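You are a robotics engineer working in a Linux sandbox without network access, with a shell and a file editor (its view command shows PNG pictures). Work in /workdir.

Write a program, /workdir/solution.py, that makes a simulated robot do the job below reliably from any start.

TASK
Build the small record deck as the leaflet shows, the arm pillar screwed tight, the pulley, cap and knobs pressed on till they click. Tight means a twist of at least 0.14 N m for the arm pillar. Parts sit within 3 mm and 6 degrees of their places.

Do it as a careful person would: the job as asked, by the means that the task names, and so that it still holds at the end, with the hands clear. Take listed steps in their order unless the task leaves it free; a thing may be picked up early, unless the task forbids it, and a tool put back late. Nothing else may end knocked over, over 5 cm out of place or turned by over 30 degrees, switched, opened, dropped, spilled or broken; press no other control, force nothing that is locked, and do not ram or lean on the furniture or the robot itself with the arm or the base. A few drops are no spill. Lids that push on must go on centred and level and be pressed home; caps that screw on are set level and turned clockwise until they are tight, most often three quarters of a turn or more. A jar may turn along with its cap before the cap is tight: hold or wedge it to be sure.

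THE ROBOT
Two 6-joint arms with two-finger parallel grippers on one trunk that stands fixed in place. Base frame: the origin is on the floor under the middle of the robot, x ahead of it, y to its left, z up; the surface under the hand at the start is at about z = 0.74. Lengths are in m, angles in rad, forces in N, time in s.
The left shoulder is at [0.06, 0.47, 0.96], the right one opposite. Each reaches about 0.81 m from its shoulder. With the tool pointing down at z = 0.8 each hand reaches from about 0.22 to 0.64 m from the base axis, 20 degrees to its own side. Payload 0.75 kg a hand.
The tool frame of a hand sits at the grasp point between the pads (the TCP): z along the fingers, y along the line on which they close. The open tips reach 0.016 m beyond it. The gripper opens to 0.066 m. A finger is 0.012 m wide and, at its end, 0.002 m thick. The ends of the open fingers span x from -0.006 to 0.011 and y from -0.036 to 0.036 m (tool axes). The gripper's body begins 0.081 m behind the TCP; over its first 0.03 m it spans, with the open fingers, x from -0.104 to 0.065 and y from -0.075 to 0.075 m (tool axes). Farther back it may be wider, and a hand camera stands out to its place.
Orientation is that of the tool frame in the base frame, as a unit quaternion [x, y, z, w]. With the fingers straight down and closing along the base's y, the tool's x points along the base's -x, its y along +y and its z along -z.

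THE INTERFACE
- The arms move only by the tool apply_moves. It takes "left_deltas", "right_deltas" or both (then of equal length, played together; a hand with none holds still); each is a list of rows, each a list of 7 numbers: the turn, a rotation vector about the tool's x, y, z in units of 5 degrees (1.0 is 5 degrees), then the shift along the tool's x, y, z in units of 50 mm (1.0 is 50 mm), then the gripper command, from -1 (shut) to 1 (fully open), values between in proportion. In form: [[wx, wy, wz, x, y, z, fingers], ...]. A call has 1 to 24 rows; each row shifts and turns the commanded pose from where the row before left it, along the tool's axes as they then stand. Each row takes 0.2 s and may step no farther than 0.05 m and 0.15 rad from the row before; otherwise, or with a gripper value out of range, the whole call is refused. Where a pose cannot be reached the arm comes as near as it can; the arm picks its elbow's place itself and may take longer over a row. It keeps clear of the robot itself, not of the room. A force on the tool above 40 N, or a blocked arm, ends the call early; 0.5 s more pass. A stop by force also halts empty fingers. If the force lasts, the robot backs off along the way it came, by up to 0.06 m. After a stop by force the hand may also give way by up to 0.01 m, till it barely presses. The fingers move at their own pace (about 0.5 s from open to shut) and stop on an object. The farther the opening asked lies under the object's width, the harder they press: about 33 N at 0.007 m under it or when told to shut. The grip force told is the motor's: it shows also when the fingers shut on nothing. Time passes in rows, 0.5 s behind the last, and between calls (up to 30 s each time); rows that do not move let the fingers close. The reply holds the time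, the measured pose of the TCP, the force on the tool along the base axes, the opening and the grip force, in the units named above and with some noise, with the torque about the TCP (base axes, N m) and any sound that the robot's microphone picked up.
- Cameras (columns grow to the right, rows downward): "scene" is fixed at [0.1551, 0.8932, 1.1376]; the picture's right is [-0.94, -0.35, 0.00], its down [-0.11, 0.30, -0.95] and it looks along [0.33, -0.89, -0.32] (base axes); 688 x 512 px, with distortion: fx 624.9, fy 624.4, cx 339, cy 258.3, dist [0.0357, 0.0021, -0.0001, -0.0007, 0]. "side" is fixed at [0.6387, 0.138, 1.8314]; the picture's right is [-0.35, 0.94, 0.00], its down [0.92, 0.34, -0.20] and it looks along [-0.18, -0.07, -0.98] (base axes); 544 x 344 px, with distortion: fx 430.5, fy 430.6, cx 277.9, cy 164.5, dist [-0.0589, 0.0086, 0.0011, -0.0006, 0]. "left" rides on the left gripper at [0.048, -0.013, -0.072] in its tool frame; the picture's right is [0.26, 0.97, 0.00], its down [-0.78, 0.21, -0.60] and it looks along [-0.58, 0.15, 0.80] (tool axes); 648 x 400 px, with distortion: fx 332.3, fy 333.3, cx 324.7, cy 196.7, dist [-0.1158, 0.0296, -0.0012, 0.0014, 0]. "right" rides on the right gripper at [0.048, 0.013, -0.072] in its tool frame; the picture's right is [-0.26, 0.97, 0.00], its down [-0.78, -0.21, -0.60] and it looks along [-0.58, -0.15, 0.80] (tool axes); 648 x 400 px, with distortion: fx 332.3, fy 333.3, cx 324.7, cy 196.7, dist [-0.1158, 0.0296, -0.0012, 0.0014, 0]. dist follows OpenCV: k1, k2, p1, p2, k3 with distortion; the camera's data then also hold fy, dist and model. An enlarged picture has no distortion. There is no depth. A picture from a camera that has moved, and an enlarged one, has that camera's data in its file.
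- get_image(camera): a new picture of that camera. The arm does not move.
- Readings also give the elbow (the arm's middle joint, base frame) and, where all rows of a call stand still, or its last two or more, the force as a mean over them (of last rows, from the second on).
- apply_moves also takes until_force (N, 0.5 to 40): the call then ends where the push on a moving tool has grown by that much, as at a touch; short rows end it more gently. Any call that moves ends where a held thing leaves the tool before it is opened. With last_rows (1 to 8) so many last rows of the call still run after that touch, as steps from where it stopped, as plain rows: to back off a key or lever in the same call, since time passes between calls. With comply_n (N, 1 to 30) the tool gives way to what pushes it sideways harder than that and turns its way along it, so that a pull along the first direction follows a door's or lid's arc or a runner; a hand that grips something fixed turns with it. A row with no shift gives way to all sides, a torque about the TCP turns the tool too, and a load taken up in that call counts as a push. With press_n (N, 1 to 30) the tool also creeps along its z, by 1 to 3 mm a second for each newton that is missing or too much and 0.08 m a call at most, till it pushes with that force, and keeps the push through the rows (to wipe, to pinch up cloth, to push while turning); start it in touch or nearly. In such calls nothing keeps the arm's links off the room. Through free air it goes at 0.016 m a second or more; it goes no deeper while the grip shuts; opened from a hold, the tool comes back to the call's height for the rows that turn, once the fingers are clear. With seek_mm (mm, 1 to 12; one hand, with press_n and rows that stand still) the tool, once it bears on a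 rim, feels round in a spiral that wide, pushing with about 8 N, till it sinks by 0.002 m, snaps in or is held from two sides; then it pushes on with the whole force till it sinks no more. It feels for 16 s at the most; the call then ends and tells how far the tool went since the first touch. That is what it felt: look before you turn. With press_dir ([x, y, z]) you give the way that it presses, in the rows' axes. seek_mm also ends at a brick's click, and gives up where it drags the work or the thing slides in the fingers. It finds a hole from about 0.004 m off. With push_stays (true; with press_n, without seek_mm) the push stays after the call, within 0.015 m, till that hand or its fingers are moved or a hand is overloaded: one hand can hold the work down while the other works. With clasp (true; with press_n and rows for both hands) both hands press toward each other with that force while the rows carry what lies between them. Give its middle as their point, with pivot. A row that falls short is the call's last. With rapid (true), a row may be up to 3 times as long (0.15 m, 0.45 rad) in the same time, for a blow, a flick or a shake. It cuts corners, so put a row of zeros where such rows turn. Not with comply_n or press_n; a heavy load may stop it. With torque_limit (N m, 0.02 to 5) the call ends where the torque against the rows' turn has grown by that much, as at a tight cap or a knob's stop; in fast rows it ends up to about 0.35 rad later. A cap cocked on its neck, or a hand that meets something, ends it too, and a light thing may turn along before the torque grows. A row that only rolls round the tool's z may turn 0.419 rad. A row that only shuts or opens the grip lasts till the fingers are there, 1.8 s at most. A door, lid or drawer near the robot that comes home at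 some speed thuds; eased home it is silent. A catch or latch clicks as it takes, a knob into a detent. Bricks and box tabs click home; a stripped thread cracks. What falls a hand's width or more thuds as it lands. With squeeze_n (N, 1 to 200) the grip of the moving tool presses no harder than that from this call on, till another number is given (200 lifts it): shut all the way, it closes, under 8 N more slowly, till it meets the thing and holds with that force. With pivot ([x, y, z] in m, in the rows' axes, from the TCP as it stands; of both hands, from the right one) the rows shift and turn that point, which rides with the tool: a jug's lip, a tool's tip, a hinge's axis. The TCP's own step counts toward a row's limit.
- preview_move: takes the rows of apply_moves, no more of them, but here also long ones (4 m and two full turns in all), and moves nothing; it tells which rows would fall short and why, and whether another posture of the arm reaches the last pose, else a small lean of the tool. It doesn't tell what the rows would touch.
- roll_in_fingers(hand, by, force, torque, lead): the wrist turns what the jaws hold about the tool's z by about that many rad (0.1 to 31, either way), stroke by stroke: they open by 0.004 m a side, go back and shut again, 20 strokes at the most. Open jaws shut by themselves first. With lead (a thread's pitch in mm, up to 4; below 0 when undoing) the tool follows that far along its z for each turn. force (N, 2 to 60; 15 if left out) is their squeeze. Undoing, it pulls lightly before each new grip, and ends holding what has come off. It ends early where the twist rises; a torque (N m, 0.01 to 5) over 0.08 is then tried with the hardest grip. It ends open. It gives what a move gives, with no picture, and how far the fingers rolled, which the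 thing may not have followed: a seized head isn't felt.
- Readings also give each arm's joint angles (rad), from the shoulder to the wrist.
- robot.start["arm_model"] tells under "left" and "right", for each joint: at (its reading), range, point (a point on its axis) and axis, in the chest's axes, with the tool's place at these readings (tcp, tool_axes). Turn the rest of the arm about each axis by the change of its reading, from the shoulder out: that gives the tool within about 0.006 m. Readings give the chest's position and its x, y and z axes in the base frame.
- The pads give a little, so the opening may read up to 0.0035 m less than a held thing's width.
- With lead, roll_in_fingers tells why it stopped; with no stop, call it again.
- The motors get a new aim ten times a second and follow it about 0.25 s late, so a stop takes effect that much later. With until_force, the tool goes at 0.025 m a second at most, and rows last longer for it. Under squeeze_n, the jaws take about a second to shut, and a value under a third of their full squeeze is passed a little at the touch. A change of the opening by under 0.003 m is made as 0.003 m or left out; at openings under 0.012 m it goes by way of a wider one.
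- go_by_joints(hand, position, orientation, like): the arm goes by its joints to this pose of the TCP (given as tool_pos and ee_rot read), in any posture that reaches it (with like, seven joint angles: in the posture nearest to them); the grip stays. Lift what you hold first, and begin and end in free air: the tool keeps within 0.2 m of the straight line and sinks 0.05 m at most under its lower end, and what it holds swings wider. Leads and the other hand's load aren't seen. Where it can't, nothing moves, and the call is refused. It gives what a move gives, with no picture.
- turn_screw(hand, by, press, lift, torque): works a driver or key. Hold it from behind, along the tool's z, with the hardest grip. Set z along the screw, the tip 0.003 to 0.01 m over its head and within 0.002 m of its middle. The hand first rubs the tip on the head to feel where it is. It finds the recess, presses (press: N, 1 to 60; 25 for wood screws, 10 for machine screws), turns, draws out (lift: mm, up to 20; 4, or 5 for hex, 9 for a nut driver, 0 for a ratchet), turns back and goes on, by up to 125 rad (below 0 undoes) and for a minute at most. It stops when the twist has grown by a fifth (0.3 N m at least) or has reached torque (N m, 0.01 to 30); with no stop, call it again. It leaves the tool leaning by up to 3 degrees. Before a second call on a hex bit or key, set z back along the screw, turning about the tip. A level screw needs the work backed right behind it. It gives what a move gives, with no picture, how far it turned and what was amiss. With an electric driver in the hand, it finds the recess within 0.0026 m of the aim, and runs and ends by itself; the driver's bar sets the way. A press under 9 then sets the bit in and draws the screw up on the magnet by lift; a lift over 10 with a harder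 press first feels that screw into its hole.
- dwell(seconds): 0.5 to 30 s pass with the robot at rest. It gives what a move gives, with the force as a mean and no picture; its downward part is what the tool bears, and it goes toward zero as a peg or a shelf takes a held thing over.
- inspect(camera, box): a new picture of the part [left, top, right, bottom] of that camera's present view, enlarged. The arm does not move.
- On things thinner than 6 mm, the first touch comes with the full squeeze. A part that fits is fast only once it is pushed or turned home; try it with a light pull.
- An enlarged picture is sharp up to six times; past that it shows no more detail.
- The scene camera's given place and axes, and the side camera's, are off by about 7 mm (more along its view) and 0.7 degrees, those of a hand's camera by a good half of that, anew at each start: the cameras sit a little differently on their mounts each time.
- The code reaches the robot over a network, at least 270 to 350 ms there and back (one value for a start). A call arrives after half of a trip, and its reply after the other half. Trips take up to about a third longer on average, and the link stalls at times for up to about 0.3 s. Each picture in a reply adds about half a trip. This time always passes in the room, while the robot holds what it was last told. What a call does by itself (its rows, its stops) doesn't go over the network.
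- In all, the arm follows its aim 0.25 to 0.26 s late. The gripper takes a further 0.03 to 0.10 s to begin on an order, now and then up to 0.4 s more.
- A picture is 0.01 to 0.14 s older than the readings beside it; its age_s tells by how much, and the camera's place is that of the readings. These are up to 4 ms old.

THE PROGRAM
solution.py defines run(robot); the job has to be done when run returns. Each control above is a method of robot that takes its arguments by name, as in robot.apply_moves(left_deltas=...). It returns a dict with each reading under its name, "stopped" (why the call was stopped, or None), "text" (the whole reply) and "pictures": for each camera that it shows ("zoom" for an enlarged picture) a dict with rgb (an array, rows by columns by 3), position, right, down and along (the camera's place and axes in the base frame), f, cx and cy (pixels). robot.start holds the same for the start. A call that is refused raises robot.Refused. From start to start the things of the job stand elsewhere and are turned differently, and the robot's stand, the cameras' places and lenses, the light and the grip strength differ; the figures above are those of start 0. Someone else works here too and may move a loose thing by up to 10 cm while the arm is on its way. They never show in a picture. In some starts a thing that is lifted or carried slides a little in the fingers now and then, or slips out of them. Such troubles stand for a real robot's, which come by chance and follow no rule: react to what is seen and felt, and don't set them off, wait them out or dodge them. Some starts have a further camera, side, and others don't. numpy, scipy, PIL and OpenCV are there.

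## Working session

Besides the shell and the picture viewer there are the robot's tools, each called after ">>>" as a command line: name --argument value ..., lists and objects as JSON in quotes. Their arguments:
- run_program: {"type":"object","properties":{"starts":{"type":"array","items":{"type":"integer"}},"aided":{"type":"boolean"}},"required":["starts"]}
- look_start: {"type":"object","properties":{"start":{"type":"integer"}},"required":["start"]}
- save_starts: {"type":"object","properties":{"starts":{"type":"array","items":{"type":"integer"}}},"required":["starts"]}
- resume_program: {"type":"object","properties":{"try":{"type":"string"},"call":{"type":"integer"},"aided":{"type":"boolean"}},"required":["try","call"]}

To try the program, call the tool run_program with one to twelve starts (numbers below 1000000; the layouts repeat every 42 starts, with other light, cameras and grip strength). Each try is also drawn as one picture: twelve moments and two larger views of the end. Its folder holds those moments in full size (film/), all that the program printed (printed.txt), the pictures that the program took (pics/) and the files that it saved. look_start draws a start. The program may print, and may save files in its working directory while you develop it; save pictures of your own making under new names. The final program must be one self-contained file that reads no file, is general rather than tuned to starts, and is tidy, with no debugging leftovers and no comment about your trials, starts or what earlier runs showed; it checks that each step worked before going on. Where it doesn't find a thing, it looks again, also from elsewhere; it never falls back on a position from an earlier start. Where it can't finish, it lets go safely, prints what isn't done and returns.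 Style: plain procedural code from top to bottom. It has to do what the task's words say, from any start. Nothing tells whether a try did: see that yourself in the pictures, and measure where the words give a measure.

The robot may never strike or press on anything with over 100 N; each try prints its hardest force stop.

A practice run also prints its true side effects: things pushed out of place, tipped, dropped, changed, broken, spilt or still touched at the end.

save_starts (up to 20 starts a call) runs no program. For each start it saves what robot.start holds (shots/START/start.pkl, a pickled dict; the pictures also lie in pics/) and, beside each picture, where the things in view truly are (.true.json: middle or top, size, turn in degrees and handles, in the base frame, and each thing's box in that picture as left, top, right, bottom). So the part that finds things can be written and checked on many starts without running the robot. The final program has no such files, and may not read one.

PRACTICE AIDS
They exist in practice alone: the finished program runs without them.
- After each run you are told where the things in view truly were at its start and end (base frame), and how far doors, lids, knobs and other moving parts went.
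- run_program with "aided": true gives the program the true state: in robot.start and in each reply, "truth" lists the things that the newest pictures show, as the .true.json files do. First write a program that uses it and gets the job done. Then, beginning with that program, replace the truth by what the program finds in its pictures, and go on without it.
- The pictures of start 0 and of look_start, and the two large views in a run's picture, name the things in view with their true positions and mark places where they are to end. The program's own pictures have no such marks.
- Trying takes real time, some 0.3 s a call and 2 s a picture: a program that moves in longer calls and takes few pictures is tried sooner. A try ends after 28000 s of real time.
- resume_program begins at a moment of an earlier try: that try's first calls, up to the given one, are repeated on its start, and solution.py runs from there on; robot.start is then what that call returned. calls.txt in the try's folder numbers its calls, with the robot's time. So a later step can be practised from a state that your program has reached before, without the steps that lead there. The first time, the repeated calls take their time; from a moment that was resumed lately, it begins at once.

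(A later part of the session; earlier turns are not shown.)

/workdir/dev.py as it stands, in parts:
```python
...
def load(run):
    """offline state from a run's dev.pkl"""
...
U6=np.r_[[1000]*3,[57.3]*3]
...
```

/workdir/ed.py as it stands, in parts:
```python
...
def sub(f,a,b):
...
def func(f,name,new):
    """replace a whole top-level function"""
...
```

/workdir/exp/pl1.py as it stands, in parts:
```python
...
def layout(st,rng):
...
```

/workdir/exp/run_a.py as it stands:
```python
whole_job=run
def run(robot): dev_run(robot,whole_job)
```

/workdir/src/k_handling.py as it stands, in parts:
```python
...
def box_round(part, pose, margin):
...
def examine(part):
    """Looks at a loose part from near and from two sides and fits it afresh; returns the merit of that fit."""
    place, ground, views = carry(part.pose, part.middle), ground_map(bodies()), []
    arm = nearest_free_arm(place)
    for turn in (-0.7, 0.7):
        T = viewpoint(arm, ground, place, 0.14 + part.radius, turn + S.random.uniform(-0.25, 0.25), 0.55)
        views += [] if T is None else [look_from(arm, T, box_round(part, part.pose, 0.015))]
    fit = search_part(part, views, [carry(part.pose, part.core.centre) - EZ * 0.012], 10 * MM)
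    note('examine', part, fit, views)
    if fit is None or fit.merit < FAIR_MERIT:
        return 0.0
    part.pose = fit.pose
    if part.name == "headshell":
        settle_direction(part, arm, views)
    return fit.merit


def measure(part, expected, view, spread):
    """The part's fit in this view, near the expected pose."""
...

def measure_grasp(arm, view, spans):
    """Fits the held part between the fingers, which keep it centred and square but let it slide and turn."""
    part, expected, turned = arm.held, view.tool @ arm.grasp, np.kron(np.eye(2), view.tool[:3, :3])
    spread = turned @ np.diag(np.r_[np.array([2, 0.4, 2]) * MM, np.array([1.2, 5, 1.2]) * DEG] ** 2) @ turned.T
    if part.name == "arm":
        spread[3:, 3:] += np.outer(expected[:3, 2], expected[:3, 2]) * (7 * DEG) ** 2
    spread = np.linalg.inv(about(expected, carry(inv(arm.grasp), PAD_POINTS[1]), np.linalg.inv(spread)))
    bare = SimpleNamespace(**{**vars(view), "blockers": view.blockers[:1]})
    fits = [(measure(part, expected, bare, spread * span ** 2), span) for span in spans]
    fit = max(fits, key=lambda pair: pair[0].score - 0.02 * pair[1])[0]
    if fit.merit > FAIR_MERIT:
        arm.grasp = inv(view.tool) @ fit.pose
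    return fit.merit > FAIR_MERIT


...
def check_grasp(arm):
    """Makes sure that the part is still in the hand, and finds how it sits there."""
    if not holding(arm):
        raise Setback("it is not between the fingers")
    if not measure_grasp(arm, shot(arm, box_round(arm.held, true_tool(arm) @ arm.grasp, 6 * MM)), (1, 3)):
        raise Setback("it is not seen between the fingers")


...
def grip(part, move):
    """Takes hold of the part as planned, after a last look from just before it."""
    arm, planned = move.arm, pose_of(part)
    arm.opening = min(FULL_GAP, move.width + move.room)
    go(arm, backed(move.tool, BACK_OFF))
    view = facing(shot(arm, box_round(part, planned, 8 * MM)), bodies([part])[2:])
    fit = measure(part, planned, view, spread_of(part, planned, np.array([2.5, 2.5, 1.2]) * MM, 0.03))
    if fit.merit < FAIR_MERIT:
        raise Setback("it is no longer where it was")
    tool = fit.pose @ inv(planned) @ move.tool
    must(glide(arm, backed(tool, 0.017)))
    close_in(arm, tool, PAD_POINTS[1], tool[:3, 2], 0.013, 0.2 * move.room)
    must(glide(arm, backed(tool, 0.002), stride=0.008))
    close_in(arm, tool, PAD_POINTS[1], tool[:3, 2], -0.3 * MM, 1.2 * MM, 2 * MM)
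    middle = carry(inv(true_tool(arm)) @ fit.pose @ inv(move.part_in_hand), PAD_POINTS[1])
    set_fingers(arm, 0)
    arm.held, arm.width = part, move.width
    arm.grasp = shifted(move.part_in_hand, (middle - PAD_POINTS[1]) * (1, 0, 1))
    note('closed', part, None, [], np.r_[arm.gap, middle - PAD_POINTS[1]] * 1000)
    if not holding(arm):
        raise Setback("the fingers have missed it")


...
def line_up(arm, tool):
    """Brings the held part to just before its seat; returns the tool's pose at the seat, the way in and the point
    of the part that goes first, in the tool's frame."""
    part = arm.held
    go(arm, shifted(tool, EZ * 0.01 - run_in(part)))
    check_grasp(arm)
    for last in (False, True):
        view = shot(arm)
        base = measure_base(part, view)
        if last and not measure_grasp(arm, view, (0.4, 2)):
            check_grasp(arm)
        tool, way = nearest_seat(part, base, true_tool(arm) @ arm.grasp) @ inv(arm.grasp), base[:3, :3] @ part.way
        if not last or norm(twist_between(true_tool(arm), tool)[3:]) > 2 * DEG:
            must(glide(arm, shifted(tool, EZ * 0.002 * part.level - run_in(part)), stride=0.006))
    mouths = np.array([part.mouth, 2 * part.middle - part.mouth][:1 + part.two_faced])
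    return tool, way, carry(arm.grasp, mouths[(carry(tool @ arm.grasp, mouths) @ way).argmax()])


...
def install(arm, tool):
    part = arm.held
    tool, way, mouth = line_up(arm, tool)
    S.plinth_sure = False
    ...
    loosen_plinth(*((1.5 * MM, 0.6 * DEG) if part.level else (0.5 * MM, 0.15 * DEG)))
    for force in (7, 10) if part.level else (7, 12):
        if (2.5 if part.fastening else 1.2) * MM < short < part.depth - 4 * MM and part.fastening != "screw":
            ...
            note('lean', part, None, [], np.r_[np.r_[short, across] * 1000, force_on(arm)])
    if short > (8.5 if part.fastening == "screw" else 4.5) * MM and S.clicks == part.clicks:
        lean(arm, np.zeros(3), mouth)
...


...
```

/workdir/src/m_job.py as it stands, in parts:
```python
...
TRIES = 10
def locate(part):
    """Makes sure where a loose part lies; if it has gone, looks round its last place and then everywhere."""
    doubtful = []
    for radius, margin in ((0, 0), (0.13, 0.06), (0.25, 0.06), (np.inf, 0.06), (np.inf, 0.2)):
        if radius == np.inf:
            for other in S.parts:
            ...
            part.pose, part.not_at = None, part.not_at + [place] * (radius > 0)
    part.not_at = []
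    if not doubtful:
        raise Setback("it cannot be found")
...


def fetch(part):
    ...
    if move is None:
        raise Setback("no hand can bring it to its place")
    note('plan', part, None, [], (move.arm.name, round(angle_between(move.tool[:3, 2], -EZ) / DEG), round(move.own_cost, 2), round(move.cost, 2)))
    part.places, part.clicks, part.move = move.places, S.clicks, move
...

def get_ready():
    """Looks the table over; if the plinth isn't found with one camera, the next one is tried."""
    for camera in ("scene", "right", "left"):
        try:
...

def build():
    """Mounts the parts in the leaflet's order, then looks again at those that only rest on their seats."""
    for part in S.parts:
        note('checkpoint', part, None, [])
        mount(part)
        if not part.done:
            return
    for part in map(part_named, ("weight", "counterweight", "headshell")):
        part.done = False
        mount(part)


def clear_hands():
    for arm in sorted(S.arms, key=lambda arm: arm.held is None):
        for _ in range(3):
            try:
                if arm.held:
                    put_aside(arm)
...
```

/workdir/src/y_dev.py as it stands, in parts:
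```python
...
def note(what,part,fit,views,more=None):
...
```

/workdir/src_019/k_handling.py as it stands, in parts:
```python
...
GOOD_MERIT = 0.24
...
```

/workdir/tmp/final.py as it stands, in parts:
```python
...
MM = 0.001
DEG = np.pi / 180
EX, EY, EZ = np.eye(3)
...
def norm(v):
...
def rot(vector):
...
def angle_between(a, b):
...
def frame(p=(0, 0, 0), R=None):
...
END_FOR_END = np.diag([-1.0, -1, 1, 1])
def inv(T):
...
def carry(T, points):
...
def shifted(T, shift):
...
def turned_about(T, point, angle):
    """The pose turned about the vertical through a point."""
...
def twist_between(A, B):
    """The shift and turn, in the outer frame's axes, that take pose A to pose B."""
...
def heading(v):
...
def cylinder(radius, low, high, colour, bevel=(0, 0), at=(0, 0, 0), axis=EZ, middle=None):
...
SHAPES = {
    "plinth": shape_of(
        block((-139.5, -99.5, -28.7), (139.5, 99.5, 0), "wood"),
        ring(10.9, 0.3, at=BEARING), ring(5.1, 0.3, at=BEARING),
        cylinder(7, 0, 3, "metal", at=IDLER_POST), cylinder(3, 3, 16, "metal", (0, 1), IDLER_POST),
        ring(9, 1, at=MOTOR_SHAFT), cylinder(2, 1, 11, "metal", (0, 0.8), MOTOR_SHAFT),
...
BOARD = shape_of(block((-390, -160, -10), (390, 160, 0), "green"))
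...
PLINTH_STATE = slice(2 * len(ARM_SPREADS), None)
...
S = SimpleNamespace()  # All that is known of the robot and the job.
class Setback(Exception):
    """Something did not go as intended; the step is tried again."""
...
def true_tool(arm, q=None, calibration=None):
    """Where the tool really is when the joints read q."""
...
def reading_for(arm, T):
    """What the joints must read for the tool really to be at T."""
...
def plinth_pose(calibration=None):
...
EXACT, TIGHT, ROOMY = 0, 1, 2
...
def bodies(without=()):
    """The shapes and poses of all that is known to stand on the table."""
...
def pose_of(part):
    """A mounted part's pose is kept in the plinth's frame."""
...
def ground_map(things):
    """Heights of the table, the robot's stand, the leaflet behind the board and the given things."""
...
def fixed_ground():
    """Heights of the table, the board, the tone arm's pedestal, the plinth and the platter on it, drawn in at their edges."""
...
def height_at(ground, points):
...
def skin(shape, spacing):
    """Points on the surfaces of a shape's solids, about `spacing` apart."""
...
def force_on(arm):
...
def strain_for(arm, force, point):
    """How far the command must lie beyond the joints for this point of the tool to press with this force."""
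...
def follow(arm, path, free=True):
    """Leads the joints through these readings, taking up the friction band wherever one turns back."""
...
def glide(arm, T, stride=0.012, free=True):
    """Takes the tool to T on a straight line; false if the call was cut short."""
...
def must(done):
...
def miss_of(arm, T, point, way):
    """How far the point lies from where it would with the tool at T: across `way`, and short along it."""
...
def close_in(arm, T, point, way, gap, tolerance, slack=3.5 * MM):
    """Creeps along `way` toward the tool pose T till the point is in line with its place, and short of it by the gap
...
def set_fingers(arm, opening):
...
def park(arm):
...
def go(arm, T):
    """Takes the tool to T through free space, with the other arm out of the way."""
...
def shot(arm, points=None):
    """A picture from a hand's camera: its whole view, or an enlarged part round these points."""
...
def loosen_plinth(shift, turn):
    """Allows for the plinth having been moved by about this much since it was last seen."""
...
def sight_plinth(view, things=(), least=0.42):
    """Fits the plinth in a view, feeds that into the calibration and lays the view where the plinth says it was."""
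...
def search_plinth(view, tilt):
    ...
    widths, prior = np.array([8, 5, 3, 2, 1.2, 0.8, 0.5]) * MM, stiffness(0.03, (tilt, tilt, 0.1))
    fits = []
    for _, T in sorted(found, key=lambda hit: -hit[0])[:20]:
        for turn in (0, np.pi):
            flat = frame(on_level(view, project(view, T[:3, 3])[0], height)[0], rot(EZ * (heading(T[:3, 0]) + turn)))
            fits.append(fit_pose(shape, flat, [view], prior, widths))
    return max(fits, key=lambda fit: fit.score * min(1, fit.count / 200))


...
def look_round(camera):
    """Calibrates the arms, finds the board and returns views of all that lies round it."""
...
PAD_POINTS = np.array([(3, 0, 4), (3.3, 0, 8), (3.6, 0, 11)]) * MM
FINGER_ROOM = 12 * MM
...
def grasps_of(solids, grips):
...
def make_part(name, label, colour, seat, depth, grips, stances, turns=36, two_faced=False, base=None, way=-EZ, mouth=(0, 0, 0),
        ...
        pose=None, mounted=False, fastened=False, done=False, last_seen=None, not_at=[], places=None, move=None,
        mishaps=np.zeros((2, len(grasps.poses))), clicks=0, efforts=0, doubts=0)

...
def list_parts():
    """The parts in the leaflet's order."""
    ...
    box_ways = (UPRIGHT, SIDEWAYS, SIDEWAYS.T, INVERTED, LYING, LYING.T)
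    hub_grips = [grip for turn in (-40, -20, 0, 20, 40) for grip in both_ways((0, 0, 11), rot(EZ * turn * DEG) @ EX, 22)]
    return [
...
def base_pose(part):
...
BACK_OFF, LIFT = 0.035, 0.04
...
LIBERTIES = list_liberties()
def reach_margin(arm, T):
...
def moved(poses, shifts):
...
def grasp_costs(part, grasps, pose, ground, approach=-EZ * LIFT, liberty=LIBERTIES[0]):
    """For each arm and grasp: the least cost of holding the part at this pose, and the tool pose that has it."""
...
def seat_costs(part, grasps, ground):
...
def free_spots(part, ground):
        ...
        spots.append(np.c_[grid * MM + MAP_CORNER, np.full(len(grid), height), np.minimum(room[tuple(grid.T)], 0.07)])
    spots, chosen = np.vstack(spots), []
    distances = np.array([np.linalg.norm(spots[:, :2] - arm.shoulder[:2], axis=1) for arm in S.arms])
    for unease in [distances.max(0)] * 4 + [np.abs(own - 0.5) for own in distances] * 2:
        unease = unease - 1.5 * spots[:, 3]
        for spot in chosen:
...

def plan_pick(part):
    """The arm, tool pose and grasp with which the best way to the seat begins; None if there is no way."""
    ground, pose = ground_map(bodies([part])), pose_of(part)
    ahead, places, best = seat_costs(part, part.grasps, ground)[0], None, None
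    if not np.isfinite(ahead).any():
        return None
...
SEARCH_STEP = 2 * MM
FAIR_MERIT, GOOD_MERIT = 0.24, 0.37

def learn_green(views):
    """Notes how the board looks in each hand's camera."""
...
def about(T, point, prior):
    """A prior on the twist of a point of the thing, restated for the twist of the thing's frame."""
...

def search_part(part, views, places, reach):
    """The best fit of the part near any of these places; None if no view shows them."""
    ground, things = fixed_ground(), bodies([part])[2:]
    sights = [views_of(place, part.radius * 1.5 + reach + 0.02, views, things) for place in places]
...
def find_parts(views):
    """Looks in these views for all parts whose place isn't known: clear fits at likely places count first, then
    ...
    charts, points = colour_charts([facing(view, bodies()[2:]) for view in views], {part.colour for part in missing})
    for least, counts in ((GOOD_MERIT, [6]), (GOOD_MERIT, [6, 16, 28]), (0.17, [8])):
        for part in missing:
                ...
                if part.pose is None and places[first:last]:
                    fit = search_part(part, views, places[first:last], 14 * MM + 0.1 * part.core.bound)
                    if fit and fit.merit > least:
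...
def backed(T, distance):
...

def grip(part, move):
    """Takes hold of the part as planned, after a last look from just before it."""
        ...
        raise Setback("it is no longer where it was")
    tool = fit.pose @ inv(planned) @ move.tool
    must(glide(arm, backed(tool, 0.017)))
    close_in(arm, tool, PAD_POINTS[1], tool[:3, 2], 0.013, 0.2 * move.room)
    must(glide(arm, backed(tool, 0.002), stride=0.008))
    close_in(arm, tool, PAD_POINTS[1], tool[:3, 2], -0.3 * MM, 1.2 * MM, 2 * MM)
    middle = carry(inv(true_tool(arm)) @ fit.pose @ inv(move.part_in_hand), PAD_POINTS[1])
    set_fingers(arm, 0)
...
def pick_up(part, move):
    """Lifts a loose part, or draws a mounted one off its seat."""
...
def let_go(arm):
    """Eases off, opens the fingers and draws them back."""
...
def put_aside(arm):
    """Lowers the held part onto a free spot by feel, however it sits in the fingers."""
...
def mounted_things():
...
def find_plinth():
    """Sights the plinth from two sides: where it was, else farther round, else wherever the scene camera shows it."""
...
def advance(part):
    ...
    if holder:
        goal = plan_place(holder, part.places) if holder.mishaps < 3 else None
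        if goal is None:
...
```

View /workdir/tmp/m.jpg

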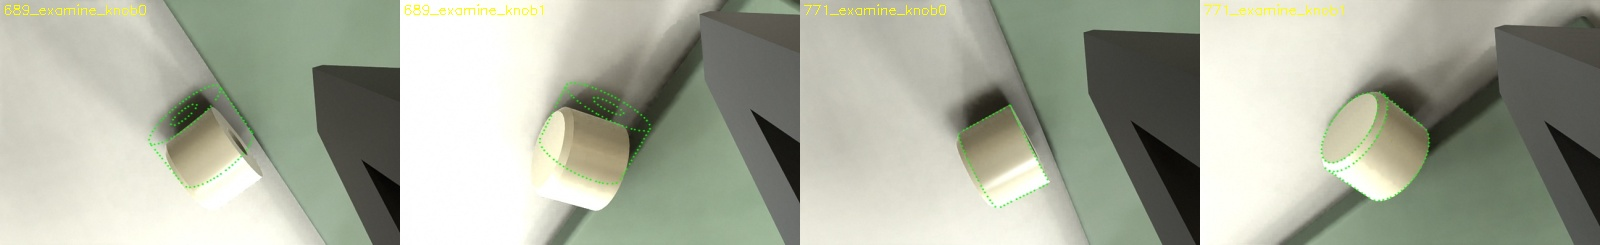

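```bash
cd /workdir && cp -r src src_025 && cat > tmp/e1.py <<'E'
import sys; sys.path.insert(0,'/workdir')
from ed import *
# in-hand fits
func('k','measure_grasp','''
def measure_grasp(arm, view, known, span=1.0):
    """Fits the held part between the fingers, which keep it centred and square but let it slide and turn.
    One view tells little of depth and tilt, so the known grasp is given up only for a clearly better fit."""
    part, expected, turned = arm.held, view.tool @ known, np.kron(np.eye(2), view.tool[:3, :3])
    spread = turned @ np.diag(np.r_[np.array([1.2, 0.35, 2]) * MM, np.array([0.9, 1.8, 0.9]) * DEG] ** 2) @ turned.T
    if part.name == "arm":
        spread[3:, 3:] += np.outer(expected[:3, 2], expected[:3, 2]) * (7 * DEG) ** 2
    spread = np.linalg.inv(about(expected, carry(inv(known), PAD_POINTS[1]), np.linalg.inv(spread)))
    loose = 9 * spread + about(expected, carry(inv(known), PAD_POINTS[1]), np.eye(6)) @ np.zeros((6, 6))
    bare = SimpleNamespace(**{**vars(view), "blockers": view.blockers[:1]})
''')
E
cat > tmp/e1.py <<'E'
import sys; sys.path.insert(0,'/workdir')
from ed import *
func('k','measure_grasp','''
def measure_grasp(arm, view, known, span):
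    """Fits the held part between the fingers, which keep it centred and square but let it slide and turn.
    One view tells little of depth and tilt, so the known grasp is given up only for a clearly better fit."""
    part, expected, turned = arm.held, view.tool @ known, np.kron(np.eye(2), view.tool[:3, :3])
    bare, fits = SimpleNamespace(**{**vars(view), "blockers": view.blockers[:1]}), []
    for shift, turn in span * np.array([((1.2, 0.35, 2), (0.9, 1.8, 0.9)), ((5, 1, 6), (3.5, 14, 3.5))]):
        spread = turned @ np.diag(np.r_[shift * MM, turn * DEG] ** 2) @ turned.T
        if part.name == "arm":
            spread[3:, 3:] += np.outer(expected[:3, 2], expected[:3, 2]) * (shift[2] * 3.5 * DEG) ** 2
        spread = np.linalg.inv(about(expected, carry(inv(known), PAD_POINTS[1]), np.linalg.inv(spread)))
        fits.append(measure(part, expected, bare, spread))
    slipped = fits[1].score > fits[0].score + 0.1
    if fits[slipped].merit < FAIR_MERIT:
        return False
    arm.grasp = inv(view.tool) @ fits[slipped].pose
    arm.sure_grasp = arm.grasp if slipped else arm.sure_grasp
    return True
''')
sub('k','''box_round(arm.held, true_tool(arm) @ arm.grasp, 6 * MM)), (1, 3)):''','''box_round(arm.held, true_tool(arm) @ arm.grasp, 6 * MM)), arm.sure_grasp, 1):''')
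sub('k','measure_grasp(arm, view, (0.4, 2))','measure_grasp(arm, view, arm.grasp, 0.6)')
sub('k','    arm.grasp = shifted(move.part_in_hand,','    arm.grasp = arm.sure_grasp = shifted(move.part_in_hand,')
# deep insertions are let go
sub('k','for force in (7, 10) if part.level else (7, 12):','for force in (7, 10) if part.level else (7, 11, 12):')
sub('k','''    if short > (8.5 if part.fastening == "screw" else 4.5) * MM and S.clicks == part.clicks:''',
'''    allowed = 8.5 * MM if part.fastening == "screw" else 4.5 * MM if part.level else max(4.5 * MM, part.depth - 14 * MM)
    if short > allowed and S.clicks == part.clicks:''')
sub('m','if holder.mishaps < 3 else None','if holder.mishaps < (1 if part.level else 3) else None')
sub('h','for turn in (-40, -20, 0, 20, 40)','for turn in (-22, 0, 22)')
# close search at several heights
sub('j','''def search_part(part, views, places, reach):
    """The best fit of the part near any of these places; None if no view shows them."""
    ground, things = fixed_ground(), bodies([part])[2:]''','''def search_part(part, views, places, reach, lift=0.0):
    """The best fit of the part near any of these places, on or this much above the ground; None if no view shows them."""
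    ground, things = fixed_ground() + lift, bodies([part])[2:]''')
sub('k','''    fit = search_part(part, views, [carry(part.pose, part.core.centre) - EZ * 0.012], 10 * MM)
    note('examine', part, fit, views)
''','''    fits = []
    for reach, lift in np.array([(10, 0), (14, 2.5), (14, -2.5), (24, 1)]) * MM:
        if not any(fit.merit > CLEAR_MERIT for fit in fits):
            fits += filter(None, [search_part(part, views, [carry(part.pose, part.core.centre) - EZ * 0.012], reach, lift)])
    fit = max(fits, key=lambda fit: fit.merit, default=None)
    note('examine', part, fit, views)
''')
sub('j','FAIR_MERIT, GOOD_MERIT = 0.24, 0.37','FAIR_MERIT, GOOD_MERIT, CLEAR_MERIT = 0.24, 0.37, 0.48')
sub('j','''    for least, counts in ((GOOD_MERIT, [6]), (GOOD_MERIT, [6, 16, 28]), (0.17, [8])):''','''    for least, counts, reach in ((GOOD_MERIT, [6], 14), (GOOD_MERIT, [6, 16, 28], 14), (GOOD_MERIT, [6], 30), (0.17, [8], 14)):''')
sub('j','places[first:last], 14 * MM + 0.1','places[first:last], reach * MM + 0.1')
sub('i','''    spots, chosen = np.vstack(spots), []
''','''    spots, chosen = np.vstack(spots), []
    if not len(spots):
        raise Setback("there is no room to put it down")
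''')
E
python3 tmp/e1.py && grep -n "fit.score\b" src/k_handling.py | head -3; sed -i 's/slipped = fits\[1\].score > fits\[0\].score + 0.1/slipped = int(fits[1].score > fits[0].score + 0.1)/' src/k_handling.py
(./py exp/pl1.py 0 1 2 3 4 5 6 7 8 9 > tmp/pl_a.txt 2>&1 & ./py exp/pl1.py 10 11 12 13 14 15 16 17 18 19 > tmp/pl_b.txt 2>&1; wait); cat tmp/pl_a.txt tmp/pl_b.txt | sed -E 's/(pul|idl|spi|pla|wei|cap):[LR][0-9]+ //g' | cut -c1-170
```

```text
74:    fit.merit = max(judge(part, fit.pose, [view]), 0.55 * fit.score)  # In the hand's shadow its colour can't be trusted.
0 11s res:R0 pil:R38 arm:R10 hea:R0 cou:R90 kno:R0L25 kno:R18
1 33s res:R54L42 pil:R54L0 arm:R0L32 hea:R0L25 cou:R65 kno:R38 kno:R0L32
2 6s res:R0 pil:R48 arm:R10 hea:R0 cou:R90 kno:R32 kno:R10
3 19s pul:L90L65 res:R0 pil:R38 arm:R0 hea:R0 cou:R78 kno:FAIL kno:R0
4 4s res:R0 pil:R10 arm:R10 hea:R0 cou:R65 kno:R32 kno:R25
5 10s pul:R25(1.1) res:R0 pil:R42 arm:R0 hea:R0 cou:R78 kno:L18 kno:R0
6 4s res:R0 pil:R42 arm:R10 hea:R0 cou:R102 kno:R25 kno:R0
7 33s res:R38 pil:R42 arm:R48 hea:R32 cou:R102L102 kno:R90R32 kno:R10
8 5s res:R0 pil:R48 arm:R0 hea:R10 cou:R78 kno:R10 kno:R0
9 14s res:R0 pil:R38 arm:R0 hea:R18 cou:R90 kno:R102(0.9)R38 kno:R0
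10 49s pul:L78R65 res:R38 pil:R32L38 arm:R54 hea:R48 cou:R90L78 kno:R90R38 kno:R18
11 47s pul:L10R54 idl:L54R42 res:R18 pil:R90R38 arm:R18 hea:R10L18 cou:R90 kno:R18L48 kno:R32
12 31s pul:R18(1.3) res:R54L54 pil:R90R38 arm:R10L0 hea:R0L0 cou:R102 kno:R45 kno:L42
13 28s res:R38 pil:R48L54 arm:R48L54 hea:FAIL-seat cou:R90L102 kno:R18 kno:R18
14 9s pul:L48(0.9) res:R10 pil:R48 arm:R18 hea:R0 cou:R115 kno:R45 kno:R0
15 11s pul:R78L65 res:R0 pil:R42 arm:R0 hea:R10 cou:R78 kno:L18 kno:R0
16 5s res:R10 pil:R54 arm:R18 hea:R0 cou:R102 kno:R48 kno:R0
17 5s res:R0 pil:R65 arm:R10 hea:R0 cou:R78 kno:R32 kno:R0
18 5s res:R0 pil:R48 arm:R0 hea:R0 cou:R78 kno:R25 kno:R0
19 4s res:R0 pil:R54 arm:R10 hea:R0 cou:R78 kno:R10 kno:R10
```

```bash
cd /workdir && cat > src/l_plinth.py <<'E'


# ---------------------------------------------------------------- making room
# Where the plinth stands so that a part or its seat is out of reach, it is drawn aside by one of its bare posts.

FEET = np.array([(x, y, 0) for x in (-122, 122) for y in (-82, 82)]) * MM
MOST_SHIFT, MOST_TURN = 0.04, 20 * DEG
POST = SimpleNamespace(symmetries=np.array([np.eye(4), END_FOR_END]),
                       grasps=grasps_of(cylinder(3, -10, 0, "metal").solids, [((0, 0, -3.5), EX, 6)]))


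def place_plinth(pose):
    S.calibration[PLINTH_STATE] = *pose[:3, 3], heading(pose[:3, 0])


def dragged(pose, post, shift):
    """The plinth's pose after this point of it has been drawn along, with its four feet sliding."""
    for _ in range(8):
        lever = pose[:3, :3] @ post
        turn = np.cross(lever, shift / 8)[2] / (FEET[0] @ FEET[0] + lever @ lever)
        pose = shifted(turned_about(pose, carry(pose, post), turn), shift / 8)
    return pose


def possible_drags():
    """The ways of drawing the plinth that a hand can make, which leave it on the board, clear of all else
    and near where it first stood."""
    pose, ground = plinth_pose(), ground_map(bodies())
    floor = ground_map(bodies()[:2] + [(part.shape, part.pose) for part in S.parts if part.pose is not None and not part.mounted])
    outline_points, drags = skin(SimpleNamespace(solids=SHAPES["plinth"].solids[:1]), 5 * MM), []
    for part in S.parts:
        post = part.seat[:3, 3] + EZ * part.depth
        for angle in np.arange(0, 2 * np.pi, np.pi / 8) if part.name in ("idler", "pillar", "knob") and not part.mounted else ():
            way = rot(EZ * angle) @ EX
            costs, tools = grasp_costs(POST, POST.grasps, frame(carry(pose, post), rot(EZ * angle)), ground)
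            for distance in np.arange(0.01, 0.085, 0.01):
                end = dragged(pose, post, way * distance)
                change = twist_between(S.first_plinth, end)
                reached = [np.where(reach_margin(arm, moved(own, way * (distance + 0.01))) > 0.05, 0, np.inf)
                           for arm, own in zip(S.arms, tools)]
                efforts = costs + POST.grasps.costs + reached
                if (not np.isfinite(efforts).any() or norm(change[:2]) > MOST_SHIFT or abs(change[5]) > MOST_TURN
                        or (np.abs(carry(inv(S.board) @ end, FEET))[:, :2] > (0.38, 0.15)).any()
                        or height_at(floor[ROOMY], carry(end, outline_points)).max() > S.board[2, 3] + 6 * MM):
                    break
                n, grasp = np.unravel_index(efforts.argmin(), efforts.shape)
                drags.append(SimpleNamespace(arm=S.arms[n], tool=inv(pose) @ tools[n, grasp], post=post, way=way,
                                             distance=distance, end=end, cost=efforts.min() + 4 * distance))
    return drags


def awkwardness(part, plinth):
    """How hard the part would be to take up and to seat with the plinth at this pose."""
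    now = plinth_pose()
    place_plinth(plinth)
    ground = ground_map(bodies([part]))
    cost = seat_costs(part, part.grasps, ground)[0].min()
    if np.isfinite(cost):
        cost += min(grasp_costs(part, part.grasps, pose_of(part), ground, liberty=liberty)[0].min() for liberty in LIBERTIES[:40:8])
    place_plinth(now)
    return cost


def drag_plinth(drag):
    arm, point = drag.arm, PAD_POINTS[1]
    arm.width = POST.grasps.widths[0]
    arm.opening = arm.width + FINGER_ROOM
    go(arm, backed(plinth_pose() @ drag.tool, BACK_OFF))
    sight_plinth(shot(arm), mounted_things())
    reach_for(arm, plinth_pose() @ drag.tool, FINGER_ROOM)
    set_fingers(arm, 0)
    start, force, S.plinth_sure = true_tool(arm), 6, False
    goal, short = shifted(start, drag.way * drag.distance), drag.distance
    for _ in range(40):
        aim = reading_for(arm, shifted(goal, -drag.way * max(short - 6 * MM, 0))) + strain_for(arm, drag.way * force, point)
        if short < 2 * MM or force > 26 or arm.gap < 2 * MM or not follow(arm, np.array([aim] * 2), free=False):
            break
        short, before = miss_of(arm, goal, point, drag.way)[1], short
        force += 2.5 * (before - short < 2 * MM)
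        note('drag', None, None, [], np.r_[force, short * 1000, miss_of(arm, goal, point, drag.way)[0] * 1000, force_on(arm), arm.gap * 1000])
    place_plinth(dragged(plinth_pose(), drag.post, (carry(true_tool(arm), point) - carry(start, point)) * (1, 1, 0)))
    loosen_plinth(5 * MM, 2 * DEG)
    let_go(arm)
    find_plinth()


def make_room(part):
    costs = [(drag.cost + 2 * awkwardness(part, drag.end), drag) for drag in possible_drags()]
    cost, drag = min(costs, key=lambda pair: pair[0], default=(np.inf, None))
    if not np.isfinite(cost):
        raise Setback("no hand can bring it to its place")
    note('room', part, None, [], (drag.arm.name, drag.post, drag.way, drag.distance, drag.cost, cost))
    drag_plinth(drag)
E
mv src/l_plinth.py src/la_plinth.py; ls src; cat > tmp/e2.py <<'E'
import sys; sys.path.insert(0,'/workdir')
from ed import *
sub('k','''    must(glide(arm, backed(tool, 0.017)))
    close_in(arm, tool, PAD_POINTS[1], tool[:3, 2], 0.013, 0.2 * move.room)
    must(glide(arm, backed(tool, 0.002), stride=0.008))
    close_in(arm, tool, PAD_POINTS[1], tool[:3, 2], -0.3 * MM, 1.2 * MM, 2 * MM)
''','''    reach_for(arm, tool, move.room)
''')
sub('k','''def grip(part, move):''','''def reach_for(arm, tool, room):
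    """Slides the open fingers round what lies at this pose, with this much room between them to spare."""
    must(glide(arm, backed(tool, 0.017)))
    close_in(arm, tool, PAD_POINTS[1], tool[:3, 2], 0.013, 0.2 * room)
    must(glide(arm, backed(tool, 0.002), stride=0.008))
    close_in(arm, tool, PAD_POINTS[1], tool[:3, 2], -0.3 * MM, 1.2 * MM, 2 * MM)


def grip(part, move):''')
sub('k','''    tool = fit.pose @ inv(planned) @ move.tool
    reach_for(arm, tool, move.room)
''','''    reach_for(arm, fit.pose @ inv(planned) @ move.tool, move.room)
''')
sub('i','''def plan_pick(part):
    """The arm, tool pose and grasp with which the best way to the seat begins; None if there is no way."""
    ground, pose = ground_map(bodies([part])), pose_of(part)
    ahead, places, best = seat_costs(part, part.grasps, ground)[0], None, None
''','''def plan_pick(part, to_seat=True):
    """The arm, tool pose and grasp with which the best way to the seat begins, or else just the easiest;
    None if there is no way."""
    ground, pose, best = ground_map(bodies([part])), pose_of(part), None
    ahead, places = (seat_costs(part, part.grasps, ground)[0], None) if to_seat else (0 * part.mishaps, [])
''')
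sub('m','''        raise Setback("no hand can bring it to its place")
''','''        return make_room(part)
''')
func('m','mount','''
def attempt(label, step, *arguments):
    """Takes a step; if it goes wrong in any way, says so and returns false."""
    try:
        step(*arguments)
    except Exception as reason:
        print("%s: %s" % (label, reason))
        note('SETBACK', None, None, [], '%s: %s' % (label, reason if isinstance(reason, Setback) else traceback.format_exc()))
        return False
    return True


def mount(part):
    """Works on the part till it is done or too much has gone wrong."""
    setbacks, upset = 0, False
    for _ in range(6 * TRIES):
        upset = not attempt(part.label, recover if upset else advance, part)
        setbacks += upset
        if part.done or setbacks > TRIES:
            break


def on_the_brink(part):
    """Whether the part lies on its round side at the board's very edge, from where a jolt would send it rolling off."""
    x, y, _ = np.abs(carry(inv(S.board) @ part.pose, part.core.centre))
    return part.round and abs(part.pose[2, 2]) < 0.3 and abs(max(x - 0.39, y - 0.16)) < 4 * MM


def lift_away(part):
    locate(part)
    move = plan_pick(part, to_seat=False)
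    if move and on_the_brink(part):
        pick_up(part, move)
''')
func('m','get_ready','''
def get_ready(camera):
    views = look_round(camera)
    learn_green(views)
    S.parts, S.first_plinth = list_parts(), plinth_pose()
    find_parts(views)
    note('found', None, None, views, ['%s %.2f' % (p.name[:4], p.fit.merit) for p in S.parts if p.pose is not None])
''')
func('m','build','''
def build():
    """Mounts the parts in the leaflet's order, then looks again at those that only rest on their seats."""
    for part in S.parts:
        if part.pose is not None and on_the_brink(part):
            attempt(part.label, lift_away, part)
            clear_hands()
            attempt(part.label, locate, part)
    for part in S.parts:
        note('checkpoint', part, None, [])
        mount(part)
        if not part.done:
            return
    for part in map(part_named, ("weight", "counterweight", "headshell")):
        part.done = False
        mount(part)
''')
func('m','clear_hands','''
def clear_hand(arm):
    if arm.held and arm.held.pose is not None:
        let_go(arm)
    elif arm.held:
        put_aside(arm)
    park(arm)


def clear_hands():
    for arm in sorted(S.arms, key=lambda arm: arm.held is None):
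        for _ in range(3):
            if attempt(arm.name + " hand", clear_hand, arm):
                break
''')
sub('m','''    get_ready()
    build()
''','''    if any(attempt("looking round", get_ready, camera) for camera in ("scene", "right", "left")):
        build()
''')
sub('m','''    doubtful = []
    for radius, margin in ((0, 0), (0.13, 0.06), (0.25, 0.06), (np.inf, 0.06), (np.inf, 0.2)):
''','''    doubtful, searches = [], ((0, 0), (0.13, 0.06), (0.25, 0.06), (np.inf, 0.06), (np.inf, 0.2))
    for radius, margin in searches if part.vain_searches < 3 else searches[:1]:
''')
sub('m','''    part.not_at = []
    if not doubtful:''','''    part.not_at, part.vain_searches = [], part.vain_searches + 1
    if not doubtful:''')
sub('h','clicks=0, efforts=0, doubts=0)','clicks=0, efforts=0, doubts=0, vain_searches=0)')
E
python3 tmp/e2.py; mv src/la_plinth.py src/m_room.py; mv src/m_job.py src/n_job.py
cat > exp/pl3.py <<'E'
from dev import *
sys.path.insert(0,'/workdir/exp'); import pl1
load('012_start2'); S.parts=list_parts()
for st in map(int,sys.argv[1:]):
    pl1.layout(st,np.random.default_rng(st)); S.first_plinth=plinth_pose()
    for p in S.parts:
        if plan_pick(p) is None:
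            t0=time.time(); D=possible_drags(); print(st,p.label,len(D),'drags %.0fs'%(time.time()-t0))
            C=sorted([(d.cost+2*awkwardness(p,d.end),i) for i,d in enumerate(D)]); print('%.0fs'%(time.time()-t0),sum(np.isfinite(c) for c,_ in C))
            for c,i in C[:5]: d=D[i]; print('%.2f %.2f'%(c,d.cost),d.arm.name,d.post*1000,d.way,d.distance,twist_between(S.first_plinth,d.end)*U6, angle_between(d.tool[:3,2],-EZ)/DEG)
            place_plinth(D[C[0][1]].end); m=plan_pick(p); print('then',m and (m.own_cost,m.cost))
        p.pose=inv(plinth_pose())@base_pose(p)@p.seat; p.mounted=True
E
./py exp/pl3.py 3 > tmp/a.txt 2>&1 & ./py exp/pl3.py 13; wait; cat tmp/a.txt
```

```text
a_geometry.py
b_shapes.py
c_vision.py
d_arms.py
e_room.py
f_motion.py
g_looking.py
h_parts.py
i_planning.py
j_finding.py
k_handling.py
l_fastening.py
la_plinth.py
m_job.py
y_dev.py
13 headshell 0 drags 0s
0s 0
3 speed knob 94 drags 1s
46s 37
0.69 0.34 right [ 56. -80.  12.] [-1.  0.  0.] 0.04 [-36.358  -5.601   0.      0.      0.     -3.921] 0.0
0.70 0.35 right [ 56. -80.  12.] [-0.924 -0.383  0.   ] 0.04 [-35.548 -17.374   0.      0.      0.     -1.467] 0.0
0.81 0.34 right [ 56. -80.  12.] [-0.924  0.383  0.   ] 0.04 [-31.664   6.862   0.      0.      0.     -5.85 ] 0.0
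0.97 0.37 right [ 56. -80.  12.] [-0.707  0.707  0.   ] 0.05 [-27.825  22.65    0.      0.      0.     -8.674] 0.0
1.00 0.33 right [ 56. -80.  12.] [-0.707  0.707  0.   ] 0.04 [-22.085  18.172   0.      0.      0.     -6.964] 0.0
then (np.float64(0.34325292443422717), np.float64(0.3957365053103551))Traceback (most recent call last):
  File "/workdir/exp/pl3.py", line 11, in <module>
    place_plinth(D[C[0][1]].end); m=plan_pick(p); print('then',m and (m.own_cost,m.cost))
                   ~^^^
IndexError: list index out of range
```

```bash
cd /workdir && cat > tmp/e3.py <<'E'
import sys; sys.path.insert(0,'/workdir')
from ed import *
sub('m','''                        or (np.abs(carry(inv(S.board) @ end, FEET))[:, :2] > (0.38, 0.15)).any()
''','''                        or overhang(end) > max(overhang(pose), -0.01)
''')
sub('m','''def possible_drags():''','''def overhang(pose):
    """How far the outermost foot of the plinth would stand beyond the board's edge."""
    return (np.abs(carry(inv(S.board) @ pose, FEET)) - BOARD.corners.max(0))[:, :2].max()


def possible_drags():''')
E
python3 tmp/e3.py;  ./py exp/pl3.py 13; ./mk exp/run_a.py
```

```text
13 headshell 65 drags 1s
6s 42
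0.70 0.38 right [-117.  -75.   12.] [-0.924  0.383  0.   ] 0.05 [-36.519   2.877   0.      0.      0.     -7.806] 0.0
0.75 0.35 right [-117.  -75.   12.] [-1.  0.  0.] 0.04 [-34.52   -8.582   0.      0.      0.     -4.199] 0.0
0.75 0.34 right [-117.  -75.   12.] [-0.924  0.383  0.   ] 0.04 [-28.972   2.285   0.      0.      0.     -6.301] 0.0
0.76 0.41 right [-117.  -75.   12.] [-0.707  0.707  0.   ] 0.060000000000000005 [-29.247  18.708   0.      0.      0.    -11.205] 0.0
0.78 0.37 right [-117.  -75.   12.] [-0.707  0.707  0.   ] 0.05 [-24.005  15.675   0.      0.      0.     -9.378] 0.0
then (np.float64(0.12230811629118005), np.float64(0.23872781066396356))
2515 solution.py
```

>>> run_program --starts '[3,13,12,7]' --aided true

```text
start 3: the program ran to its end; ended at 1773 s after 922 calls; force stops 0; side effects: none; picture: runs/026_start3/film.png
truly, at the start (base frame, m): deck plinth middle [0.465, -0.04, 0.776], turned -90.0 degrees; idler wheel middle [0.306, 0.299, 0.753], turned -133.0 degrees; platter spindle middle [0.375, 0.27, 0.785], turned -135.0 degrees; deck platter middle [0.559, 0.233, 0.767], turned 164.0 degrees; record weight middle [0.631, -0.363, 0.758], turned 39.0 degrees; arm rest middle [0.43, -0.375, 0.776], turned -90.0 degrees; tone arm middle [0.513, -0.235, 0.77], turned -90.0 degrees; counterweight middle [0.566, -0.341, 0.762], turned 17.0 degrees; headshell middle [0.4, -0.265, 0.76], turned 126.0 degrees; motor pulley middle [0.305, 0.019, 0.747], turned 91.0 degrees; arm pillar middle [0.332, -0.368, 0.763], turned 5.0 degrees; pivot cap middle [0.417, -0.334, 0.757], turned 158.0 degrees; deck knob middle [0.59, -0.075, 0.758], turned -91.0 degrees; deck knob middle [0.551, -0.383, 0.758], turned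 -116.0 degrees; record deck parts board middle [0.475, -0.04, 0.756], turned -90.0 degrees
truly, at the end (base frame, m): deck plinth middle [0.433, -0.053, 0.776], turned -100.0 degrees; idler wheel middle [0.493, 0.003, 0.795], turned -6.0 degrees; deck platter middle [0.445, -0.03, 0.807], turned 132.0 degrees; record weight middle [0.446, -0.03, 0.832], turned 99.0 degrees; arm rest middle [0.396, -0.153, 0.798], turned -99.0 degrees; tone arm middle [0.433, -0.16, 0.818], turned -99.0 degrees; counterweight middle [0.496, -0.17, 0.818], turned -99.0 degrees; headshell middle [0.356, -0.147, 0.814], turned -99.0 degrees; motor pulley middle [0.468, 0.018, 0.795], turned -70.0 degrees; arm pillar middle [0.469, -0.166, 0.811], turned -109.0 degrees; pivot cap middle [0.469, -0.166, 0.833], turned -163.0 degrees; deck knob middle [0.38, 0.075, 0.796], turned -88.0 degrees; deck knob middle [0.345, -0.094, 0.796], turned -66.0 degrees
arm pillar: the arm was stopped
The record deck is built.

start 13: the program ran to its end; ended at 3323 s after 1512 calls; force stops 1, the hardest at 44 N; side effects: none; picture: runs/026_start13/film.png
truly, at the start (base frame, m): deck plinth middle [0.515, -0.049, 0.776], turned 2.0 degrees; idler wheel middle [0.307, 0.314, 0.753], turned -82.0 degrees; platter spindle middle [0.308, 0.369, 0.775], turned 90.0 degrees; deck platter middle [0.525, 0.331, 0.767], turned -16.0 degrees; record weight middle [0.57, -0.375, 0.758], turned -90.0 degrees; arm rest middle [0.43, -0.375, 0.776], turned -90.0 degrees; tone arm middle [0.513, -0.235, 0.77], turned -90.0 degrees; counterweight middle [0.427, -0.272, 0.762], turned -26.0 degrees; headshell middle [0.631, -0.364, 0.76], turned -13.0 degrees; motor pulley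 middle [0.54, 0.174, 0.757], turned -179.0 degrees; arm pillar middle [0.466, -0.39, 0.763], turned -76.0 degrees; pivot cap middle [0.499, -0.275, 0.757], turned 172.0 degrees; deck knob middle [0.321, 0.075, 0.758], turned 77.0 degrees; deck knob middle [0.355, -0.35, 0.758], turned 175.0 degrees; record deck parts board middle [0.475, -0.04, 0.756], turned -90.0 degrees
truly, at the end (base frame, m): deck plinth middle [0.464, -0.08, 0.776], turned 0.0 degrees; idler wheel middle [0.398, -0.032, 0.795], turned 48.0 degrees; platter spindle middle [0.439, -0.072, 0.799], turned 130.0 degrees; deck platter middle [0.439, -0.072, 0.807], turned -5.0 degrees; record weight middle [0.555, -0.367, 0.758], turned -91.0 degrees; arm rest middle [0.569, -0.099, 0.798], turned 0.0 degrees; tone arm middle [0.563, -0.327, 0.766], turned 67.0 degrees; counterweight middle [0.419, -0.335, 0.762], turned 97.0 degrees; headshell middle [0.614, -0.358, 0.76], turned -15.0 degrees; arm pillar middle [0.568, -0.024, 0.811], turned -58.0 degrees; pivot cap middle [0.486, -0.266, 0.757], turned 171.0 degrees; deck knob middle [0.316, 0.087, 0.758], turned 76.0 degrees; deck knob middle [0.34, -0.338, 0.758], turned 174.0 degrees
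motor pulley: it is no longer where it was
arm rest: it is no longer where it was
arm rest: the arm was stopped on its way
arm pillar: something is in the way
arm pillar: it did not sit right
tone arm: it did not go on
tone arm: it is not seen between the fingers
tone arm: it is not seen between the fingers
tone arm: it is not seen between the fingers
tone arm: a pose is out of the arm's reach
tone arm: something is in the way
tone arm: something is in the way
tone arm: it is not seen between the fingers
tone arm: it did not go on
tone arm: a pose is out of the arm's reach
tone arm: it is not seen between the fingers
Not done: tone arm is not in its place; pivot cap is not in its place; headshell is not in its place; counterweight is not in its place; record weight is not in its place; speed knob is not in its place; volume knob is not in its place

start 12: the program ran to its end; ended at 2075 s after 992 calls; force stops 0; side effects: none; picture: runs/026_start12/film.png
truly, at the start (base frame, m): deck plinth middle [0.482, 0.057, 0.776], turned 113.0 degrees; idler wheel middle [0.376, 0.368, 0.756], turned 158.0 degrees; platter spindle middle [0.326, 0.43, 0.785], turned 34.0 degrees; deck platter middle [0.515, 0.325, 0.767], turned -90.0 degrees; record weight middle [0.578, -0.254, 0.758], turned -177.0 degrees; arm rest middle [0.43, -0.275, 0.776], turned -90.0 degrees; tone arm middle [0.513, -0.135, 0.77], turned -90.0 degrees; counterweight middle [0.634, -0.256, 0.762], turned -150.0 degrees; headshell middle [0.36, -0.241, 0.76], turned -146.0 degrees; motor pulley middle [0.308, 0.031, 0.747], turned -167.0 degrees; arm pillar middle [0.535, -0.182, 0.763], turned 100.0 degrees; pivot cap middle [0.382, -0.176, 0.757], turned -76.0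 degrees; deck knob middle [0.347, -0.3, 0.758], turned -49.0 degrees; deck knob middle [0.316, -0.189, 0.758], turned -174.0 degrees; record deck parts board middle [0.475, 0.06, 0.756], turned -90.0 degrees
truly, at the end (base frame, m): deck plinth middle [0.483, 0.057, 0.776], turned 112.0 degrees; idler wheel middle [0.463, -0.022, 0.795], turned -158.0 degrees; platter spindle middle [0.485, 0.031, 0.799], turned 67.0 degrees; deck platter middle [0.484, 0.031, 0.807], turned -117.0 degrees; record weight middle [0.485, 0.031, 0.832], turned -154.0 degrees; arm rest middle [0.461, 0.162, 0.798], turned 111.0 degrees; tone arm middle [0.426, 0.147, 0.818], turned 111.0 degrees; counterweight middle [0.368, 0.124, 0.818], turned -68.0 degrees; headshell middle [0.499, 0.176, 0.814], turned 112.0 degrees; arm pillar middle [0.392, 0.133, 0.811], turned -127.0 degrees; pivot cap middle [0.392, 0.133, 0.833], turned 56.0 degrees; deck knob middle [0.535, 0.14, 0.796], turned -4.0 degrees; deck knob middle [0.596, -0.022, 0.796], turned 169.0 degrees
pivot cap: it is not seen between the fingers
pivot cap: it is not seen between the fingers
pivot cap: it is not seen between the fingers
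The record deck is built.

start 7: the program ran to its end; ended at 2118 s after 1080 calls; force stops 0; side effects: none; picture: runs/026_start7/film.png
truly, at the start (base frame, m): deck plinth middle [0.489, -0.043, 0.776], turned -4.0 degrees; idler wheel middle [0.36, 0.228, 0.756], turned -90.0 degrees; platter spindle middle [0.338, 0.341, 0.785], turned 33.0 degrees; deck platter middle [0.519, 0.257, 0.767], turned 151.0 degrees; record weight middle [0.534, -0.371, 0.758], turned 170.0 degrees; arm rest middle [0.422, -0.367, 0.776], turned -90.0 degrees; tone arm middle [0.506, -0.228, 0.77], turned -90.0 degrees; counterweight middle [0.381, -0.368, 0.762], turned 47.0 degrees; headshell middle [0.526, -0.316, 0.76], turned -3.0 degrees; motor pulley middle [0.327, 0.122, 0.757], turned 173.0 degrees; arm pillar middle [0.46, -0.305, 0.763], turned 171.0 degrees; pivot cap middle [0.582, -0.28, 0.757], turned 77.0 degrees; deck knob middle [0.298, -0.384, 0.751], turned -76.0 degrees; deck knob middle [0.589, -0.319, 0.758], turned 112.0 degrees; record deck parts board middle [0.469, -0.033, 0.756], turned -90.0 degrees
truly, at the end (base frame, m): deck plinth middle [0.49, -0.033, 0.776], turned 0.0 degrees; idler wheel middle [0.424, 0.015, 0.795], turned -72.0 degrees; platter spindle middle [0.465, -0.026, 0.799], turned 65.0 degrees; deck platter middle [0.465, -0.026, 0.807], turned 91.0 degrees; record weight middle [0.465, -0.025, 0.832], turned -149.0 degrees; arm rest middle [0.595, -0.052, 0.798], turned 0.0 degrees; tone arm middle [0.595, -0.014, 0.818], turned 0.0 degrees; counterweight middle [0.595, 0.048, 0.818], turned 0.0 degrees; headshell middle [0.594, -0.092, 0.814], turned 2.0 degrees; arm pillar middle [0.595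, 0.023, 0.811], turned -137.0 degrees; pivot cap middle [0.595, 0.023, 0.834], turned 152.0 degrees; deck knob middle [0.374, -0.109, 0.796], turned 138.0 degrees; deck knob middle [0.547, -0.113, 0.796], turned 132.0 degrees
arm pillar: the plinth is not where it was
The record deck is built.
```

```bash
cd /workdir; W=170 ./lg 026_start13 4rest 5pillar "close|plinth|slide" | head -50
```

```text
288 CHECKPOINT 4rest 288
292 #160 examine rest merit 0.51 edge 0.67 n 755 at [433.78 -376.27 775.72] axis [-0.01 -0.01 1.] 
292 #161 plan rest ('right', 37, (0.16), (0.69))
295 #162 measure rest merit 0.15 edge 0.27 n 161 moved [1.01 -1.25 -0.79 -1.59 2.93 0.63] 
296 ! apply_moves stopped in row 2 (right hand): the force on the tool passed its limit at 44 N (the readings are from after the stop); the commanded pose is now the meas
306 #168 examine rest merit 0.49 edge 0.68 n 706 at [460.76 -373.84 776.26] axis [-0. -0. 1.] 
306 #169 room rest ('right', array([-0.12, -0.07, 0.01]), array([-0.71, -0.71, 0.]), (0.05), (0.40041979300049685), (0.6963285076434633))
331 #184 examine rest merit 0.52 edge 0.64 n 742 at [460.53 -373.88 776.01] axis [-0.01 -0.01 1.] 
331 #185 plan rest ('right', 31, (0.15), (0.34))
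333 #186 measure rest merit 0.38 edge 0.56 n 420 moved [-0.91 -0.82 -0. -0.41 0.63 0.25] 
342 #193 measure rest merit 0.32 edge 0.58 n 331 moved [0.46 0.55 -0. 0.01 -0.6 -0.03] 
342 #194 measure rest merit 0.32 edge 0.58 n 334 moved [1.76 1.3 0.06 0.89 -2.29 0.45] 
345 #195 measure rest merit 0.52 edge 0.65 n 302 moved [-1.46 -0.1 0.41 0.28 1.13 -0.06] 
345 #196 measure rest merit 0.52 edge 0.65 n 300 moved [-1.57 -0.09 0.47 0.31 1.27 -0.08] 
348 #199 measure rest merit 0.45 edge 0.53 n 151 moved [0. 0.08 0.22 0.03 -0.02 -0.] 
348 #200 measure rest merit 0.48 edge 0.55 n 162 moved [-4.56 -0.21 0.74 -0.21 5.28 0.42] 
376 ! apply_moves stopped in row 4 (right hand): it sank and bears again, or is held from two sides; the commanded pose is now the measured one the right tool went since 
376 #232 seek rest (array([4.93, 0.44, 0.06, -0.]), array([-0.8, -0.3, -0.7]), 'stopped in row 4 (right hand): it sank and bears again, or is held from two sides; the com
377 #233 lean rest [4.46 0.25 0.14 -0. 9.1 7.3 8.2]
378 #234 lean rest [3.78 0.41 0.13 -0. 13.4 10. 8.7]
379 #235 lean rest [3.46 0.45 0.13 -0. 11.3 8.8 8.1]
386 #237 measure rest merit 0.48 edge 0.58 n 310 moved [-0.18 0.94 -0.15 0.44 0.12 0.79] 
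386 #238 seated rest [104.91 -19.05 -13.15]
386 #239 error rest [-0.15 0.75 0.91]
```

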